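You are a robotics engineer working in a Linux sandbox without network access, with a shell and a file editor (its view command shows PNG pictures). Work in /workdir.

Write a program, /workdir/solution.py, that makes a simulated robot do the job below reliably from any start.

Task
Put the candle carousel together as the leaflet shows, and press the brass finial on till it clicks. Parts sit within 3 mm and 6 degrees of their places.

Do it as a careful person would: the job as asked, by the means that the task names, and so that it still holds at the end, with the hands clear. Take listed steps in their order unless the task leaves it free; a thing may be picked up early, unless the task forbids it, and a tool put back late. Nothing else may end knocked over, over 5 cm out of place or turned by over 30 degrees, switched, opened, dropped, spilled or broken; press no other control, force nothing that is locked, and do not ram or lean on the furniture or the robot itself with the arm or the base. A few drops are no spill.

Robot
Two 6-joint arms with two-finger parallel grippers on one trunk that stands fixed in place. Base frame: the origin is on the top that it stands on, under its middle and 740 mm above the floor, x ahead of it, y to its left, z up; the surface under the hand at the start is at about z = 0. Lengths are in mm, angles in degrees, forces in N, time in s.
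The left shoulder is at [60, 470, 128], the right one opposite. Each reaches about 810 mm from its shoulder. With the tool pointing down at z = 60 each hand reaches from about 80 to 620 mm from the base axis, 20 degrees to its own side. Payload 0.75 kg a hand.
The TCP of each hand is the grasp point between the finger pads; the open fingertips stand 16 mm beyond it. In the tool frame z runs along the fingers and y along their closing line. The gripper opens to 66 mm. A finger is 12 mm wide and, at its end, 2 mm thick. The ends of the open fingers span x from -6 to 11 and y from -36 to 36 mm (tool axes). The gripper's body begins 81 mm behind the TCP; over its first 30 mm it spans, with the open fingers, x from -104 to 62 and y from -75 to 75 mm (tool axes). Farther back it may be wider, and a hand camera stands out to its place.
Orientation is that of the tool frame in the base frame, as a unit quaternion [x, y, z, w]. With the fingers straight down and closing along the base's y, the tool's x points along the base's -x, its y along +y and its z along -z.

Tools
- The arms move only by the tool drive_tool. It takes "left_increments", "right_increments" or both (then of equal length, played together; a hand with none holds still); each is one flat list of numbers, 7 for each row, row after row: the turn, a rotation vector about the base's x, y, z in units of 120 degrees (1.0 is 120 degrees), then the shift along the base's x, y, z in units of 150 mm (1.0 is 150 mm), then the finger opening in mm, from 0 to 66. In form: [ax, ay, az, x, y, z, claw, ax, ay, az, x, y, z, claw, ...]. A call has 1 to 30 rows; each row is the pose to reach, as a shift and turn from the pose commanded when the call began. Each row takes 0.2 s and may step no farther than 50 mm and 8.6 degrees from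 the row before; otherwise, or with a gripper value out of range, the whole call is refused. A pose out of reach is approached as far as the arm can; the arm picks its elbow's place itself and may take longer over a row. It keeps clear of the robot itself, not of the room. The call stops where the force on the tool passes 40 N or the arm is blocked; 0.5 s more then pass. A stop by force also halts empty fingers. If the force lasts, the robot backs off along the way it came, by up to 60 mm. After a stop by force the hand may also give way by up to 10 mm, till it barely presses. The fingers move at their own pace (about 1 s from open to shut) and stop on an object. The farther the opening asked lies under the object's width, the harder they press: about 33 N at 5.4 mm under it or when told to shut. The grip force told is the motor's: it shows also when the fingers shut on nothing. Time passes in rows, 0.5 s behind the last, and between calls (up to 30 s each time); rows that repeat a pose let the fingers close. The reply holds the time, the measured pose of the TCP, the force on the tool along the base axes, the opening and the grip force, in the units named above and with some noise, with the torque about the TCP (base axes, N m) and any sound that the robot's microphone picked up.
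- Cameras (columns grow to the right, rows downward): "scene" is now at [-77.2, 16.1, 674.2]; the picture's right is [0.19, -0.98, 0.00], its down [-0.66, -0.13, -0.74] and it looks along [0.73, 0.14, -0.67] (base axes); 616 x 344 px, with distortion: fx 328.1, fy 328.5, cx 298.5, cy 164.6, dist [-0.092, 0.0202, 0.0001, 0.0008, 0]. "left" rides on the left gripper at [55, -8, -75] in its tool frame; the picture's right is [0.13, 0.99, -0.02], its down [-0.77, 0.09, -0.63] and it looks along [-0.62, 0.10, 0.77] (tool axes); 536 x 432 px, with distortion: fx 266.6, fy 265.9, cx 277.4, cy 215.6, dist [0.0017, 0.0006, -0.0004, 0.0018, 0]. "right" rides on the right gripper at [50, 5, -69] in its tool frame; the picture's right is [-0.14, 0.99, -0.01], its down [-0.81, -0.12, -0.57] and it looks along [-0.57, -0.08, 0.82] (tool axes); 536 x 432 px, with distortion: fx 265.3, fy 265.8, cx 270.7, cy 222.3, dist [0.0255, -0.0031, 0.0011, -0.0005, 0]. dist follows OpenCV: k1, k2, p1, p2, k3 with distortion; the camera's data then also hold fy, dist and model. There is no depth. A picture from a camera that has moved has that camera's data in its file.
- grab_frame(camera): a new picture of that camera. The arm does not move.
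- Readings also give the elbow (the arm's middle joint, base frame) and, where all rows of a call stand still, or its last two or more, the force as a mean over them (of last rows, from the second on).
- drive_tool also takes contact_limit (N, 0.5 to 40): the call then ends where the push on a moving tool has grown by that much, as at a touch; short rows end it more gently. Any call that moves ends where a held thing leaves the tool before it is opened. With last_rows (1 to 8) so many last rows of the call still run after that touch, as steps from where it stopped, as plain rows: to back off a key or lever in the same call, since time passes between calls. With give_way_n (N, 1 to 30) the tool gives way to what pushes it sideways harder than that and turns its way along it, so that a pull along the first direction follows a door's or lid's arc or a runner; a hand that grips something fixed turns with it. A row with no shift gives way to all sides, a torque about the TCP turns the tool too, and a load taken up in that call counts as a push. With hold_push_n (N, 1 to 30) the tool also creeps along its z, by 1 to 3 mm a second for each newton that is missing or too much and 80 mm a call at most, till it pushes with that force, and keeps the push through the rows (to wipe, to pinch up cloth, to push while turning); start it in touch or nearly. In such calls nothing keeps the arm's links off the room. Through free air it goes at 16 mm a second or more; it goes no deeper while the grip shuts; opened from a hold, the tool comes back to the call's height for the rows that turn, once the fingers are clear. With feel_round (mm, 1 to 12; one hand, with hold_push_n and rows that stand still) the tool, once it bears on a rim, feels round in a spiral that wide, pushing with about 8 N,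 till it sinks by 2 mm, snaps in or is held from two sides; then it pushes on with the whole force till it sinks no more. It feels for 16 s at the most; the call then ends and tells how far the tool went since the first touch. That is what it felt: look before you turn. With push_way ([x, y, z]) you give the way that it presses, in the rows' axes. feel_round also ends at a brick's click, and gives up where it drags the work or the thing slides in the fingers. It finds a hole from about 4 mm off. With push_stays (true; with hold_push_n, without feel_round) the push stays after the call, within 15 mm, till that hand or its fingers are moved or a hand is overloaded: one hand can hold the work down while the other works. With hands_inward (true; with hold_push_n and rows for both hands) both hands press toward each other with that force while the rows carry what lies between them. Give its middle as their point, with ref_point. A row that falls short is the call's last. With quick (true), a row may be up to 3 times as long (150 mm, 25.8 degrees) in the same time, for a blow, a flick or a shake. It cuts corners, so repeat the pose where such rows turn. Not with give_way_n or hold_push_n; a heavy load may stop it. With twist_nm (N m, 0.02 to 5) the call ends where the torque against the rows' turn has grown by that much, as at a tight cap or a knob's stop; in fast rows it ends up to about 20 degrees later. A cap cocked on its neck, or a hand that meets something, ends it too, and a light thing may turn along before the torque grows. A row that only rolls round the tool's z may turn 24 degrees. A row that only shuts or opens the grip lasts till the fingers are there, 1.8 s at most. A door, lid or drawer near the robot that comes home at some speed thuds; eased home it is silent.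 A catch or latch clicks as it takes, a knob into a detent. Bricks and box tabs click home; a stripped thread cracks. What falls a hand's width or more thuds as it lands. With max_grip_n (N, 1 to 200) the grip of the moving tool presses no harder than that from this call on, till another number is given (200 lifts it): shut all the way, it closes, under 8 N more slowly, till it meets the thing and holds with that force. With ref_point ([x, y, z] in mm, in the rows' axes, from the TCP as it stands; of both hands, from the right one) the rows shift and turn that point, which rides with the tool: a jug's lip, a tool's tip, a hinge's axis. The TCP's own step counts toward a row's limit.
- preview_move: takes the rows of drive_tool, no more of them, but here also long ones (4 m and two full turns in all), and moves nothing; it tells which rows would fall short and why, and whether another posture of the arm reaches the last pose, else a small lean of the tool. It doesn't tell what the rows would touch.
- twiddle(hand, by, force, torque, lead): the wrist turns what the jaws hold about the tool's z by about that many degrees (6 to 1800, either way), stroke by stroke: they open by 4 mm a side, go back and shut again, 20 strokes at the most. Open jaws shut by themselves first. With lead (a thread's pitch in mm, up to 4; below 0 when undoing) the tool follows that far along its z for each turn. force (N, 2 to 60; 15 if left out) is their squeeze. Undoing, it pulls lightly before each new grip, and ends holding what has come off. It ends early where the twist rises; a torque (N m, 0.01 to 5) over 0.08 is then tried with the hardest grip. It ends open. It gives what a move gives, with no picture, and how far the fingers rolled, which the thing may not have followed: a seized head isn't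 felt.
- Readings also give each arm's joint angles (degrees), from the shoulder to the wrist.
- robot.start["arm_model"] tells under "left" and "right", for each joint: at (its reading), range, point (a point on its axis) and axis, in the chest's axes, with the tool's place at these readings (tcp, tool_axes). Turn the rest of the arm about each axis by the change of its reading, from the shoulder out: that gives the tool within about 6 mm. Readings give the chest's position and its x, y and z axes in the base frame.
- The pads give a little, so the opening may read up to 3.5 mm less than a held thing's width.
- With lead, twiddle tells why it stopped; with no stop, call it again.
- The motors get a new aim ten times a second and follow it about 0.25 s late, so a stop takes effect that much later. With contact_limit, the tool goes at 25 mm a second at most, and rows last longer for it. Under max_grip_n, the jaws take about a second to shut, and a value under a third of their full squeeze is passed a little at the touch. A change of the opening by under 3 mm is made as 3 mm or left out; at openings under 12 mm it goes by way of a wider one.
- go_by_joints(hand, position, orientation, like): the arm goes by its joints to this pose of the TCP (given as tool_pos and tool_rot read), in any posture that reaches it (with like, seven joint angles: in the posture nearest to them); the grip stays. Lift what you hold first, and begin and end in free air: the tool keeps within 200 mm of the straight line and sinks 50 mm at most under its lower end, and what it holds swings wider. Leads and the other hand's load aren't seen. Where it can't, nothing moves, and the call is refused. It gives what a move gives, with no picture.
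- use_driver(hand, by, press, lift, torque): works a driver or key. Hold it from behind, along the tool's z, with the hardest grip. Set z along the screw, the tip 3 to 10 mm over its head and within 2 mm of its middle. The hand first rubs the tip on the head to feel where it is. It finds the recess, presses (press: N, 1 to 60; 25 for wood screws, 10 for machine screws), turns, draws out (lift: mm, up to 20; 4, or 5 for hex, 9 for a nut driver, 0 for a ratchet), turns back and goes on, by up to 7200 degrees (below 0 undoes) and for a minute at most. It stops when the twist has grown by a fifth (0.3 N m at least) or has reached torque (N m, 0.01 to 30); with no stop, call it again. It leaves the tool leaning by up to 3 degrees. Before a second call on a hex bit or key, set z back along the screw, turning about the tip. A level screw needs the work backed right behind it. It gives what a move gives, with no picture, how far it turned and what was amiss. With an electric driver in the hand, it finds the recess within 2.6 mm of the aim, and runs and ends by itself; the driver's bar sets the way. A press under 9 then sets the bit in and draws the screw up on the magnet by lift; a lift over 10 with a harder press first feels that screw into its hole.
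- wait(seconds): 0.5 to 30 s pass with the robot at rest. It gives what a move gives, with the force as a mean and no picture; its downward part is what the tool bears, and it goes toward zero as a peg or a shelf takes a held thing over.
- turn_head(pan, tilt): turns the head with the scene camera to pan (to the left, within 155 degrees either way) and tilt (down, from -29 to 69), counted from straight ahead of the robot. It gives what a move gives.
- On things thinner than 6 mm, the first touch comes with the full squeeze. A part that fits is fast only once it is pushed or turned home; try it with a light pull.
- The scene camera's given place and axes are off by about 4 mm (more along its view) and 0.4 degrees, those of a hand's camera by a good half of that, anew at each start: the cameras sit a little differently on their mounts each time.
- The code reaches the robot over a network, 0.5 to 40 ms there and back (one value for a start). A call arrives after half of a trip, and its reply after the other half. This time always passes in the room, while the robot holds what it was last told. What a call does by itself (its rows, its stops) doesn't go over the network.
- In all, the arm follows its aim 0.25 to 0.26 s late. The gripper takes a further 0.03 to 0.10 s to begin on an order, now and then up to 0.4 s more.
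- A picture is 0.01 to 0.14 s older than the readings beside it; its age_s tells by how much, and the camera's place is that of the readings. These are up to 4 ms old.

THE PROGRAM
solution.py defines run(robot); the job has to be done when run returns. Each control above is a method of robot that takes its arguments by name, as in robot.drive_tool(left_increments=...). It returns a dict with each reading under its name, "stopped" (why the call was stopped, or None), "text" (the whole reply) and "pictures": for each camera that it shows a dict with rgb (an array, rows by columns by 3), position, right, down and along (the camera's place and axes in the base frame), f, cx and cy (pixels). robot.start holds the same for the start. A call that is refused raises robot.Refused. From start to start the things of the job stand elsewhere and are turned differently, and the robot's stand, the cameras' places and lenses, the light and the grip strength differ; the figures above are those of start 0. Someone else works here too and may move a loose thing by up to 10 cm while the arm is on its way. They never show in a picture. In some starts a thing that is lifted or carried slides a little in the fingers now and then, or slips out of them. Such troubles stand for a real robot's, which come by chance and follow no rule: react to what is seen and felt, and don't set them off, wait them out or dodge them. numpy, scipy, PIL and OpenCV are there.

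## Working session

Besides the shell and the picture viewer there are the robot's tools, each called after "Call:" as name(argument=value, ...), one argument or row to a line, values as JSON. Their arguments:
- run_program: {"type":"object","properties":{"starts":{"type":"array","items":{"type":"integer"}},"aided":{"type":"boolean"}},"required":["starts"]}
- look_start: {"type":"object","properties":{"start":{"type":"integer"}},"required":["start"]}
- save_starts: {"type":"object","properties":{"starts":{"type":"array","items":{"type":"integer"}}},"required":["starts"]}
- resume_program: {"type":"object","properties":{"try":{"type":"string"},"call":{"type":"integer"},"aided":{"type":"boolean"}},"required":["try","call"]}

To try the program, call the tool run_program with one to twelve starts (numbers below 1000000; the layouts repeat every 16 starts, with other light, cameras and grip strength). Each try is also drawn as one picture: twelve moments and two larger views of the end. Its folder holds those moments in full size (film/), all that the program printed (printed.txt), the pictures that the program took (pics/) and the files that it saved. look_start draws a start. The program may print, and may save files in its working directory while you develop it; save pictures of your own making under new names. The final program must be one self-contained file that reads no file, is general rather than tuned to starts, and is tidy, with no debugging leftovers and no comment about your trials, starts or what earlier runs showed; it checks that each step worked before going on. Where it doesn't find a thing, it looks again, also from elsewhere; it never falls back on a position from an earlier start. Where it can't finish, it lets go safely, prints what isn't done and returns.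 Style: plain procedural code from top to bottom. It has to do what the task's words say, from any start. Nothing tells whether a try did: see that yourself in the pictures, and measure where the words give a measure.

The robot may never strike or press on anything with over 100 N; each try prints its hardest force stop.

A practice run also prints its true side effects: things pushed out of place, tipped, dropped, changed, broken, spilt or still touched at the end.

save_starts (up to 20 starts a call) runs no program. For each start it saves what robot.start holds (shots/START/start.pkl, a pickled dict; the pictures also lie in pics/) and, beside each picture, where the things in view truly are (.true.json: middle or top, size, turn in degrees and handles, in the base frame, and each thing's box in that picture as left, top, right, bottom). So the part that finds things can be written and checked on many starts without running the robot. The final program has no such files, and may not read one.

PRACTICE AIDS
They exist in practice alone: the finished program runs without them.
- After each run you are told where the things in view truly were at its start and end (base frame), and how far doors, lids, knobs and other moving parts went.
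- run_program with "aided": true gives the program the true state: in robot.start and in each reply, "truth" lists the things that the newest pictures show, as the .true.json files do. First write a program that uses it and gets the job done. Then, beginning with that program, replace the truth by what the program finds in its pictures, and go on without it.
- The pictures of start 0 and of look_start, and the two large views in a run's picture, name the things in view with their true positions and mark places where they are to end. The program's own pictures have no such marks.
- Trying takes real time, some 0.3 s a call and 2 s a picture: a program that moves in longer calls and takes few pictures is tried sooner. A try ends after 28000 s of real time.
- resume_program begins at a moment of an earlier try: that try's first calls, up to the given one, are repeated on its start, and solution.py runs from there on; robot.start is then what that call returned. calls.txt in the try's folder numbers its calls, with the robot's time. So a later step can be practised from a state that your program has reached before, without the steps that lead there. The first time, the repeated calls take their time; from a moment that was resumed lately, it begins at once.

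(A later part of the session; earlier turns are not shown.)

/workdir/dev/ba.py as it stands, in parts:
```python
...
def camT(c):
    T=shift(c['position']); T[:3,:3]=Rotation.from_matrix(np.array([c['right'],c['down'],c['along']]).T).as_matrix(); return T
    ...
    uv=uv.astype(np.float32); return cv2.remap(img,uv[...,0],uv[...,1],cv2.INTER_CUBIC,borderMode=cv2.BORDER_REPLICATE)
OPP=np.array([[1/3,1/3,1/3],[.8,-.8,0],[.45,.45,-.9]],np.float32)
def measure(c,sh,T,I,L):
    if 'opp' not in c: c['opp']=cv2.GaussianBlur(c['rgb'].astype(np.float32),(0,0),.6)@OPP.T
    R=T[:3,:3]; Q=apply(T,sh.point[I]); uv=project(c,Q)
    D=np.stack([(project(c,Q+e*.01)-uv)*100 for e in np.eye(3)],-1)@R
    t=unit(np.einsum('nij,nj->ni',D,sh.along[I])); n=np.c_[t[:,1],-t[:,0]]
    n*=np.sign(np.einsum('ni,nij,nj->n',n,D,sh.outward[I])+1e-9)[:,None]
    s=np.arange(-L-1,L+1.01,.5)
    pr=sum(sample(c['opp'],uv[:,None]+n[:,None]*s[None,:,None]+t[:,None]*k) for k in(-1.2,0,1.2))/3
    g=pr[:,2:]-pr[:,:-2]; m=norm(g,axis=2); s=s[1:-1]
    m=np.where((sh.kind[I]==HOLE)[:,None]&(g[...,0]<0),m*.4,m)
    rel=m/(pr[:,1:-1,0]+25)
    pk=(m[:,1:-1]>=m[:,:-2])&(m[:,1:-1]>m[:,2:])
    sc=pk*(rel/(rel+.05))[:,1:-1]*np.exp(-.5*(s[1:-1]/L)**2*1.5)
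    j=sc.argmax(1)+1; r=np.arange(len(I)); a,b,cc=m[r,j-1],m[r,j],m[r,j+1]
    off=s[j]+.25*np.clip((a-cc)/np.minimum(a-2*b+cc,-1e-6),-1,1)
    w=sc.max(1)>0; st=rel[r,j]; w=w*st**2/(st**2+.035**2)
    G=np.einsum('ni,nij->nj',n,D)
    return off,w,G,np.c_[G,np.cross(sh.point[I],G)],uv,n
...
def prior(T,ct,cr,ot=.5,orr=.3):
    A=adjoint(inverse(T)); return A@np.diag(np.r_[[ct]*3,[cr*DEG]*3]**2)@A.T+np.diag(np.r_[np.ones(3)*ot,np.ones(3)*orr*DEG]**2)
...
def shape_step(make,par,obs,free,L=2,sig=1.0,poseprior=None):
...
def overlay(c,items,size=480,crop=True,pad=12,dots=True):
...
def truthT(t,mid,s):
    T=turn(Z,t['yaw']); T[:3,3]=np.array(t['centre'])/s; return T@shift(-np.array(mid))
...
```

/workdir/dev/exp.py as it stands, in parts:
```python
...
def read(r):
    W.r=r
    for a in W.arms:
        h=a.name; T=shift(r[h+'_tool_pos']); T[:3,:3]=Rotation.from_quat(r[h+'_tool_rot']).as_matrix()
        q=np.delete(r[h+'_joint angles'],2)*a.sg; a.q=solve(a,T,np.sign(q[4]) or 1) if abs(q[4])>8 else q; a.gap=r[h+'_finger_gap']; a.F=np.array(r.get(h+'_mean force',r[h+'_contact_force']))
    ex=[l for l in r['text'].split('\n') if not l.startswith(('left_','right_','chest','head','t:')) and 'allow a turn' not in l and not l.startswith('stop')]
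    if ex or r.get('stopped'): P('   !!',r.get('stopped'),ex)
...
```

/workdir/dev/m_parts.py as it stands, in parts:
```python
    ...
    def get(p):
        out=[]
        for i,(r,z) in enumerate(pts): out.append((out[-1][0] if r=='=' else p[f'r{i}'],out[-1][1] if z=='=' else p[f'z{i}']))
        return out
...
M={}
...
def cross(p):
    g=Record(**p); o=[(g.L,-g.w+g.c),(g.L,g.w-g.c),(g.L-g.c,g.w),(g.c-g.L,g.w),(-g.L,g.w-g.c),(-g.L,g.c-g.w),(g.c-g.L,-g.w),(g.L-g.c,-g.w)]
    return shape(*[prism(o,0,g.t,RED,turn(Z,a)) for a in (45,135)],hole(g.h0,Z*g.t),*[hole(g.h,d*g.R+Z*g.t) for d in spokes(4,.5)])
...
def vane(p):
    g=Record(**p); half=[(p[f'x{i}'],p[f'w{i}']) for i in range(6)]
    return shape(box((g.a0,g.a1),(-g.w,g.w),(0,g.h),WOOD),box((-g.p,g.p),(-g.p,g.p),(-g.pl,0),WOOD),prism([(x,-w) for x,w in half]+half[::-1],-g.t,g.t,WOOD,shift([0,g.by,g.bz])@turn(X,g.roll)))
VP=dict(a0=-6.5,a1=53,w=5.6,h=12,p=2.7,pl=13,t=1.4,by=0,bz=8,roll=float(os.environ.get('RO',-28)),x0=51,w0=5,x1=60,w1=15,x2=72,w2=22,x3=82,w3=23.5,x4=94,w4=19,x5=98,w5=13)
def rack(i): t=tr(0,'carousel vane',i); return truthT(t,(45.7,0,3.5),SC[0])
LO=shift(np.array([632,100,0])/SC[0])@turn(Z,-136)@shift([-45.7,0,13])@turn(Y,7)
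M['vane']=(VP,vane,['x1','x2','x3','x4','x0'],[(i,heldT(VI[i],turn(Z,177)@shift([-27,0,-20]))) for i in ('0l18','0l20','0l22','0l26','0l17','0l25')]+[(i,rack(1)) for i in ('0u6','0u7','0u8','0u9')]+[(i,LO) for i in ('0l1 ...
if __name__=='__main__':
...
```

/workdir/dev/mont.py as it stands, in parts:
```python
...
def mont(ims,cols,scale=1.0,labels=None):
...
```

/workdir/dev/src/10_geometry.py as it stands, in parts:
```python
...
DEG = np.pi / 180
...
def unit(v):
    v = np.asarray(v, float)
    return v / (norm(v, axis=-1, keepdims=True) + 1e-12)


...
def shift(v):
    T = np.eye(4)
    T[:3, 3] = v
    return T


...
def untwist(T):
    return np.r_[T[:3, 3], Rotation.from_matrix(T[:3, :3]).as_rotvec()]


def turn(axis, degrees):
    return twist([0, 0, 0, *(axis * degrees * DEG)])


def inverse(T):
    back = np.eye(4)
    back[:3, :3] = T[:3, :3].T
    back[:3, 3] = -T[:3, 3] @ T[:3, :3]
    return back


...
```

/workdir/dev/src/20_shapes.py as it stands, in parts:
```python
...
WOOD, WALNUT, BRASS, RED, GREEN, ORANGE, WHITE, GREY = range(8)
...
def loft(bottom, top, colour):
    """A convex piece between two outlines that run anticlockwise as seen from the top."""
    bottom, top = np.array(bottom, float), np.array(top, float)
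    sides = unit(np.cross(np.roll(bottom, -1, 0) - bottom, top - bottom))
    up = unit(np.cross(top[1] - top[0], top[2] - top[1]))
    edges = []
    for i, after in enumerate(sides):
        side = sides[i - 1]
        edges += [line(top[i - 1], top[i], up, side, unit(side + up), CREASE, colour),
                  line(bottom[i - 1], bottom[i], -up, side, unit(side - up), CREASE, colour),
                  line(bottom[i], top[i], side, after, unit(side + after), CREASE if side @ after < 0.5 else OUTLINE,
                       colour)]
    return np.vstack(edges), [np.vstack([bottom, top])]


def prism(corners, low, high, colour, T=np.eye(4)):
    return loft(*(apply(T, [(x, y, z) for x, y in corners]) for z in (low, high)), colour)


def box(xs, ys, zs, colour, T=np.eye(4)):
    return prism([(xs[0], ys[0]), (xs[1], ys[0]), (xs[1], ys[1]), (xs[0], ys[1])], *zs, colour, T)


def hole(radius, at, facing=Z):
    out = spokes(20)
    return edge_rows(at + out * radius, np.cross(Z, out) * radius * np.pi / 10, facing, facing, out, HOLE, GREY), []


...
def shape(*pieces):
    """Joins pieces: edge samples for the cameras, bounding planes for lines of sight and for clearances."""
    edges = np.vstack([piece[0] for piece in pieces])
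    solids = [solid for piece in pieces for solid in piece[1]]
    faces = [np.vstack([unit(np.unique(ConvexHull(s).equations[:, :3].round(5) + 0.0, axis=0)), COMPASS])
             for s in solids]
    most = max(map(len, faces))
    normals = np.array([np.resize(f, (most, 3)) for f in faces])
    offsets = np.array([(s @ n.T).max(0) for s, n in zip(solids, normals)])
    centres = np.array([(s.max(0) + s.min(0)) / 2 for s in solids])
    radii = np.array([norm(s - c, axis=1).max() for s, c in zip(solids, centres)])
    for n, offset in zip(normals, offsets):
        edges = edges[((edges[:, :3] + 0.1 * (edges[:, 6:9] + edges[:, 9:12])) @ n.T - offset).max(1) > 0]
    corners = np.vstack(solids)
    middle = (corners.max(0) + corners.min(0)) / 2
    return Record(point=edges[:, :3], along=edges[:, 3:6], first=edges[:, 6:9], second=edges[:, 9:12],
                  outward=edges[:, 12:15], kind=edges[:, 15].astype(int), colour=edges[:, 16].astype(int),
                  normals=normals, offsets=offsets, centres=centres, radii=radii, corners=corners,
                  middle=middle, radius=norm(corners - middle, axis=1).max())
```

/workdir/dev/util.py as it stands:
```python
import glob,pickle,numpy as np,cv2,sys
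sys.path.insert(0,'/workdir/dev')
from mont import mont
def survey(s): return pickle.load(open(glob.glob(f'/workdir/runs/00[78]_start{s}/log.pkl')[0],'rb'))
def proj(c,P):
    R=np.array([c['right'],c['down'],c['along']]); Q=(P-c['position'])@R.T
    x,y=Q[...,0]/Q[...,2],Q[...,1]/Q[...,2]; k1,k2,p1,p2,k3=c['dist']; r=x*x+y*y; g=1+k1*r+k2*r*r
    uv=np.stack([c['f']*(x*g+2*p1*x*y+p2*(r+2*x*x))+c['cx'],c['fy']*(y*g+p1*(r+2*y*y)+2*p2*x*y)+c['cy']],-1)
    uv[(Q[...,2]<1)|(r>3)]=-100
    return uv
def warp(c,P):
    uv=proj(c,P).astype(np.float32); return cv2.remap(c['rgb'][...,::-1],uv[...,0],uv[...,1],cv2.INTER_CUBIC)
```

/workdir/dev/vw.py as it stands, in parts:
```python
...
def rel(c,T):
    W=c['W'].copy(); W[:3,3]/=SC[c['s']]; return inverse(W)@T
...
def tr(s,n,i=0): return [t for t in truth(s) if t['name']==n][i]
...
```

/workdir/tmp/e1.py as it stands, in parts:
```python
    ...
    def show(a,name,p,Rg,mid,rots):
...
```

View /workdir/tmp/a.png

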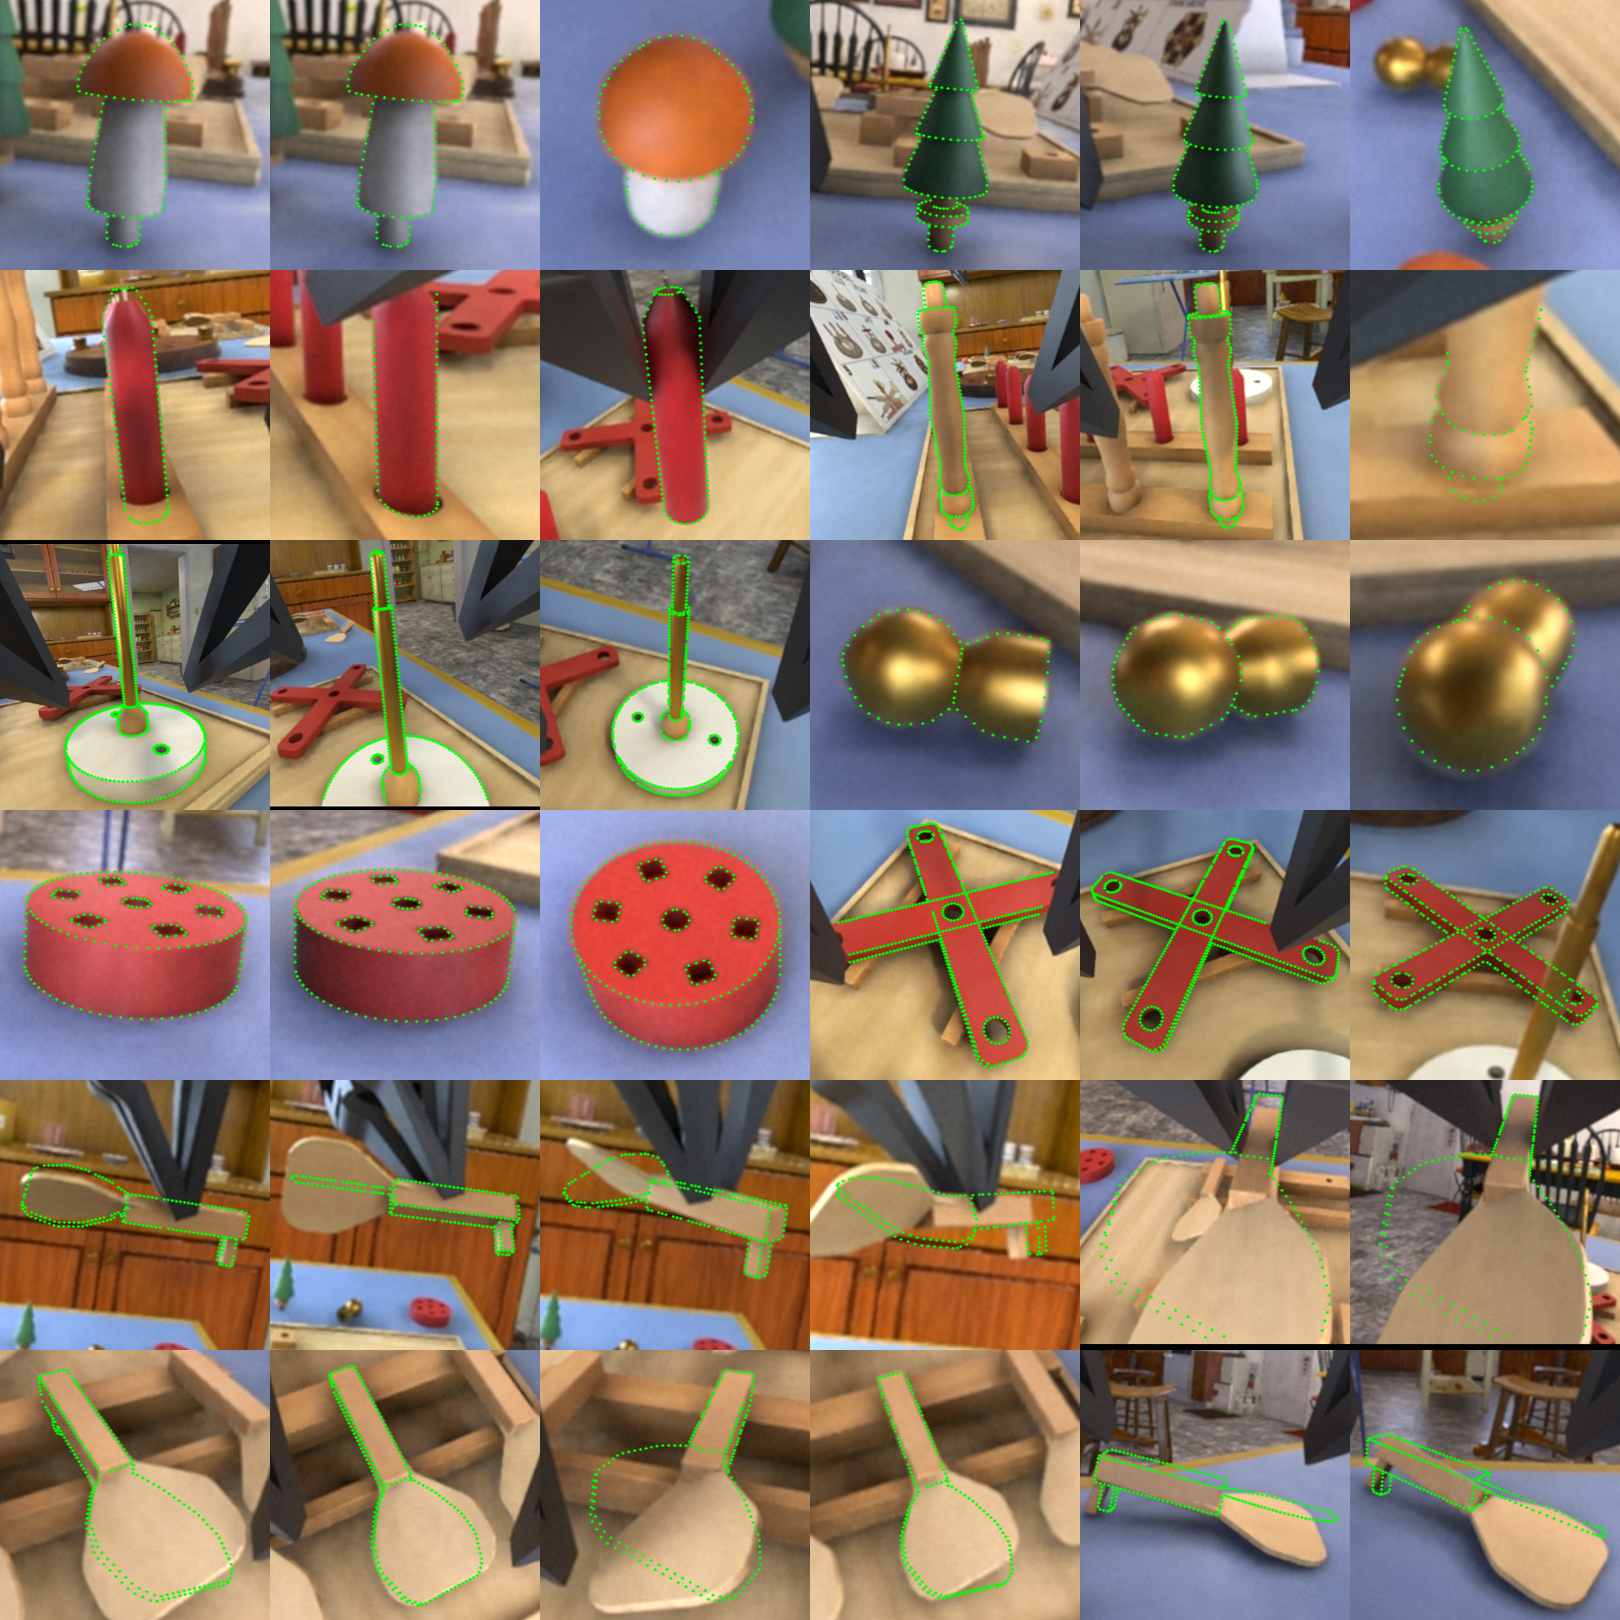

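```bash
cd /workdir && python - <<'E'
s=open('dev/src/20_shapes.py').read()
s=s.replace('''        edges = edges[((edges[:, :3] + 0.1 * (edges[:, 6:9] + edges[:, 9:12])) @ n.T - offset).max(1) > 0]
''','''        for a, b in ((0.2, -0.02), (-0.02, 0.2)):
            edges = edges[((edges[:, :3] + a * edges[:, 6:9] + b * edges[:, 9:12]) @ n.T - offset).max(1) > 0]
''')
open('dev/src/20_shapes.py','w').write(s)
s=open('dev/ba.py').read()
s=s.replace("""    if 'opp' not in c: c['opp']=cv2.GaussianBlur(c['rgb'].astype(np.float32),(0,0),.6)@OPP.T
""","""    if 'opp' not in c: c['opp']=cv2.GaussianBlur((c['rgb'].astype(np.float32)/255)**GAMMA,(0,0),.6)@OPP.T
""").replace("rel=m/(pr[:,1:-1,0]+25)","rel=m/(np.maximum(pr[:,1:-1,0],0)+.1**GAMMA*GAMMA**2)/GAMMA").replace("OPP=np.array","import os; GAMMA=float(os.environ.get('GA',2.2))\nOPP=np.array")
open('dev/ba.py','w').write(s)
E
cd dev && sed -i "s/os.environ.get('RO',-28)/os.environ.get('RO',28)/" m_parts.py && python m_parts.py toad tree candle pillar spindle finial hub cross && python m_parts.py vane
```

```text
toad 0.32 [(3.45, 0.0), (4.08, 1.0), (4.08, 9.36), (9.24, 9.36), (9.24, 14.96), (7.34, 36.99), (13.86, 36.99), (13.86, 40.18), (12.64, 43.68), (8.88, 49.25), (1.29, 53.0)] 
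tree 0.28 [(3.29, 0.0), (3.98, 1.0), (3.98, 9.47), (8.03, 9.47), (8.03, 12.6), (4.1, 13.81), (4.1, 19.48), (13.0, 19.48), (13.0, 22.44), (8.2, 35.64), (10.51, 35.64), (5.17, 49.72), (7.51, 49.72), (0.7, 70.0)] 
candle 0.32 [(6.0, 0.0), (7.08, 1.2), (7.08, 63.08), (3.08, 70.53)] 
pillar 0.34 [(3.71, 0.0), (5.0, 1.96), (5.0, 12.04), (8.98, 12.04), (8.98, 20.23), (7.01, 23.0), (8.44, 27.55), (6.58, 35.57), (8.7, 64.27), (6.59, 93.29), (8.43, 101.2), (7.04, 106.04), (8.94, 109.02), (8.94, 117.01), (4.99, 117.01), (4.99, 127.37), (3.71, 129.0)] 
spindle 0.3 [(47.0, 0.0), (47.0, 11.33), (10.82, 11.33), (10.82, 21.39), (4.8, 29.27), (4.82, 29.27), (4.82, 122.45), (3.35, 122.45), (3.35, 148.79), (1.53, 150.06)] h=4.21, h2=4.32, ha=30.53, hb=30.43, hy=-0.06, hc=4.12
finial 0.35 [(9.3, 0.0), (9.3, 8.29), (5.86, 15.22), (9.33, 19.37), (10.71, 25.57), (9.35, 31.25), (5.29, 35.18), (1.0, 37.21)] h=3.99
hub 0.23 [(26.5, 0.0), (26.5, 15.55)] h=3.71, a=3.37, R=17.70
cross 0.29  L=79.04, w=10.97, c=3.32, t=7.52, h0=6.21, h=5.78, R=66.66
vane 0.48  a0=-5.25, a1=52.96, w=5.70, h=11.95, p=2.80, pl=13.55, t=1.13, by=0.24, bz=6.69, roll=28.52, x0=51.00, w0=7.29, x1=60.00, w1=13.67, x2=72.00, w2=22.48, x3=82.00, w3=24.15, x4=94.00, w4=21.69, x5=98.62, w5=14.39
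```

View /workdir/tmp/a.png

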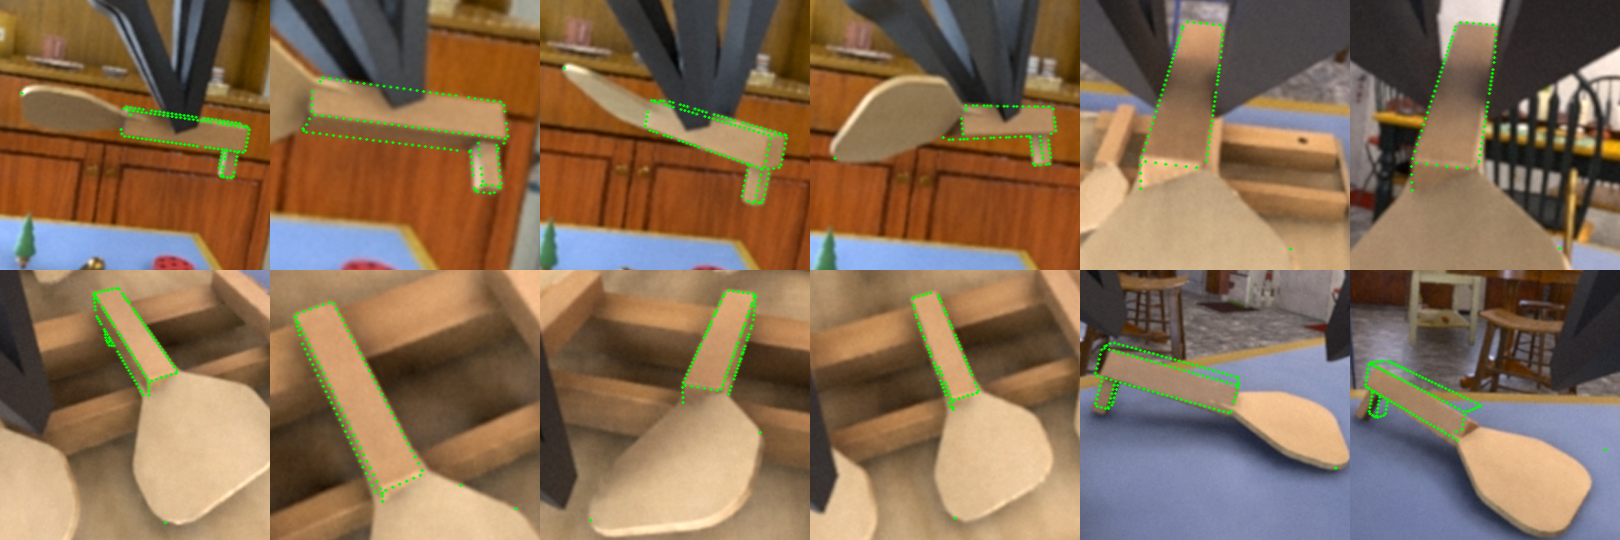

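```bash
cd /workdir && python - <<'E'
s=open('dev/src/20_shapes.py').read()
s=s.replace("up = unit(np.cross(top[1] - top[0], top[2] - top[1]))","up = unit(np.cross(top, np.roll(top, -1, 0)).sum(0))")
open('dev/src/20_shapes.py','w').write(s)
s=open('dev/m_parts.py').read()
s=s.replace("for i in range(6)]\n    return shape(box((g.a0","for i in (0,2,3,4,5)]\n    return shape(box((g.a0").replace("x0=51,w0=5,x1=60,w1=15,x2=72,w2=22","x0=52.5,w0=6,x2=72,w2=22.3").replace("['x1','x2','x3','x4','x0']","['x3','x4','x0']").replace("bz=8","bz=6.3").replace("w3=23.5,x4=94,w4=19,x5=98,w5=13","w3=24,x4=94,w4=21.5,x5=98.6,w5=14.4").replace("@turn(Y,7)","@turn(Y,8)@turn(X,-22)")
open('dev/m_parts.py','w').write(s)
E
cat > dev/m_trays.py <<'E'
from m_parts import *
def frame(g):
    x,y=(g.xa,g.xb),(g.ya,g.yb)
    return [box(x,y,(0,g.fl),WOOD),box((g.xa,g.xa+g.rw),y,(g.fl,g.rh),WOOD),box((g.xb-g.rw,g.xb),y,(g.fl,g.rh),WOOD),box(x,(g.ya,g.ya+g.rw),(g.fl,g.rh),WOOD),box(x,(g.yb-g.rw,g.yb),(g.fl,g.rh),WOOD)]
def right(p):
    g=Record(**p)
    return shape(*frame(g),box((-g.pw,g.pw),(-g.pe,180+g.pe),(g.fl,g.ph),WOOD),box((65-g.cw,65+g.cw),(-g.ce,180+g.ce),(g.fl,g.ch),WOOD),*[box((g.ra,g.rb),(y-g.w,y+g.w),(g.fl,g.h),WOOD) for y in (g.r1,g.r2)])
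def left(p):
    g=Record(**p); P=frame(g)
    for x in (0,g.row):
        P+=[box((x-g.pw,x+g.pw),(-g.pe,g.pe),(g.fl,g.ph),WOOD),box((x+g.sa,x+g.sb),(-g.pe,g.pe),(g.fl,g.sh),WOOD)]
    P+=[hole(g.vh,np.array([g.row,-g.sp,g.ph]))]
    for x in (g.b1,g.b2): P+=[box((x-g.bw,x+g.bw),(g.by-g.bw,g.by+g.bw),(g.fl,g.bh),WOOD),hole(g.br,np.array([x,g.by,g.bh]))]
    return shape(*P)
def stand(p):
    g=Record(**p); B=turn(Y,-g.lean)
    return shape(box((-g.d,0),(-g.w,g.w),(0,2),WHITE),box((-3,0),(-g.w,g.w),(2,g.L),WHITE,B),*[prism([(-g.gd,2),(-4,2),(-4-g.gh*np.tan(g.lean*DEG),g.gh)],-1,1,WHITE,shift(Y*y)@turn(X,90)) for y in (-g.gy,g.gy)])
def part(n): return M[n][1](pickle.load(open(f'/workdir/tmp/m_{n}.pkl','rb'))[0])
if __name__=='__main__':
    ims=[]; SH={n:part(n) for n in ('pillar','candle','cross','spindle','vane')}
    for name in sys.argv[1:]:
        obs=[]
        if name=='right':
            mk=right; par=dict(xa=-35,xb=265,ya=-34,yb=214,fl=8,rw=4,rh=13,pw=12,pe=24,ph=21,cw=12,ce=24,ch=20,ra=130,rb=250,w=4,h=18,r1=122,r2=182); fixed=['fl']
            loose=[('pillar',shift([0,60*k,9])) for k in range(4)]+[('candle',shift([65,60*k,8])) for k in range(4)]+[('spindle',shift([190,22,8])),('cross',shift([190,152,18]))]
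            for s in (0,14,15):
                T=truthT(tr(s,'turned pillar'),(0,0,73.5),SC[s])@turn(Z,-90)
                obs+=[(c,T,1) for c in V if c['s']==s and (c['name']=='right' or c['id'] in('0u17','0u18','0u19','0u21','0u23','0l15','0l16'))]
        if name=='left':
            mk=left; par=dict(xa=-126,xb=169,ya=-84,yb=172,fl=8,rw=4,rh=13,row=143,pw=10,pe=82,ph=26,sa=-48,sb=-40,sh=26,vh=3,sp=62,b1=-90,b2=-26,bw=12,by=137,bh=20,br=4.5); fixed=['fl']
            loose=[('vane',shift([x,y,26])@turn(Z,180)) for x in (0,143) for y in (-62,0,62) if (x,y)!=(143,-62)]
            for s in (0,14):
                T=truthT(tr(s,'carousel vane',1),(46.5,0,2.5),SC[s])@turn(Z,180)@shift(-Z*26)
                obs+=[(c,T,1) for c in V if c['s']==s and (c['name']=='left' or c['id'] in('0u5','0u6','0u7','0u8','0u9'))]
        if name=='stand':
            mk=stand; par=dict(d=185,w=206.5,L=300,lean=30,gd=180,gh=205,gy=124.5); fixed=['lean']; loose=[]
            for s in range(16):
                c=survey(s)['log'][0][2]; c.update(W=camT(c),s=s,id=str(s)); b=tr(s,'carousel base'); SC0=SC[s]
                obs.append((c,shift([b['centre'][0]-58-105*SC0,b['centre'][1],b['foot_top_z'][0]]),15))
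            SC[:]=1
        sh=mk(par); O=[]
        for c,T,u in obs:
            W0=T; T=rel(c,T); S=prior(T,3,.4,np.array([u,u,.3]),np.array([.1,.1,.5 if u==1 else 3])); occ=[(SH[n],T@P) for n,P in loose]; T1,q,n=fit(c,sh,T,S,occ)
            O.append(dict(c=c,T=T1,T0=T,W0=W0,S=S,occ=[(SH[n],T1@P) for n,P in loose]))
        for L in (5,4,3,3,2,2,2): r,sd=shape_step(mk,par,O,[k for k in par if k not in fixed],L,2)
        print(name,round(r,2)); show(par,sd); sh=mk(par)
        if name=='stand':
            for o in O: print(o['c']['s'],untwist(inverse(o['T0'])@o['T'])*[1,1,1,57,57,57],round(fit(o['c'],sh,o['T'],o['S'],co=False)[1],2))
        for o in O[1::len(O)//4][:4]: ims.append(overlay(o['c'],[(sh,o['T'],o['occ'])],400))
        pickle.dump(par,open(f'/workdir/tmp/m_{name}.pkl','wb'))
    cv2.imwrite('/workdir/tmp/b.png',mont(ims,4))
E
cd dev && python m_parts.py vane && time python m_trays.py right left stand
```

```text
vane 0.36  a0=-4.32, a1=53.92, w=5.72, h=11.55, p=2.84, pl=14.15, t=1.16, by=0.17, bz=5.61, roll=29.18, x0=52.50, w0=7.68, x2=73.88, w2=23.14, x3=82.00, w3=24.20, x4=94.00, w4=23.00, x5=99.69, w5=15.51
right 0.35
xa=-34.43, xb=270.39~0.30, ya=-37.29~0.17, yb=217.54~0.20, fl=8.00, rw=4.53, rh=10.43, pw=12.00, pe=26.71~0.18, ph=19.86~0.11, cw=11.96, ce=26.96~0.18, ch=19.89~0.13, ra=130.75~0.19, rb=258.37~0.44, w=4.06, h=15.94~0.22, r1=122.56~0.19, r2=184.23~0.24
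no deriv rh
left 0.31
xa=-128.70~0.36, xb=170.45~0.49, ya=-87.46~0.27, yb=172.11~0.45, fl=8.00, rw=4.57, rh=9.18~0.15, row=145.08~0.40, pw=9.99, pe=82.32~0.23, ph=24.59~0.24, sa=-51.26~0.17, sb=-43.64~0.16, sh=23.82~0.25, vh=10.18~0.20, sp=67.99~0.37, b1=-93.90~0.28, b2=-28.64~0.17, bw=11.93, by=134.21~0.36, bh=16.25~0.22, br=4.58
stand 0.34
d=188.92~0.25, w=211.49~0.27, L=299.58~1.53, lean=30.00, gd=181.72~1.01, gh=211.43~1.24, gy=125.02~0.38
0 [  6.2   -8.02 -12.14   0.53   1.58  -1.46] 0.85
1 [  2.67  -3.52 -13.46   0.74   1.96  -8.69] 0.96
2 [20.62 30.46 -1.68  0.5  -0.72 -0.21] 0.74
3 [ -4.2   15.79 -11.11   0.7    1.87  -8.32] 0.75
4 [-13.68  22.7   -5.47   0.66   0.69 -11.08] 0.86
5 [25.64 17.55 -6.08  0.41  1.53 -1.01] 0.86
6 [-4.11  4.26 -8.24  0.26  1.65  8.14] 0.95
7 [-39.83  -9.37  -8.16   0.35   1.87   1.1 ] 0.92
8 [-17.    31.6   -8.31   0.88   1.35  -7.43] 0.91
9 [ 21.1  -22.    -5.28   0.46   1.41   6.19] 0.86
10 [-32.16  18.61   7.47  -0.03  -1.76   1.96] 0.73
11 [ 8.53 36.03 -1.8   0.86  1.04 -0.97] 0.83
12 [ 34.85 -10.78  -2.03   0.17   0.33   4.98] 0.87
13 [12.26 38.69 -4.05  0.44 -0.45 -0.78] 0.74
14 [36.97 -3.14 -1.57  0.49  0.32  6.24] 0.84
15 [-17.3    8.42  -3.95   0.35   1.59  -1.85] 0.88
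real	0m33.259s
user	0m32.862s
sys	0m0.971s
```

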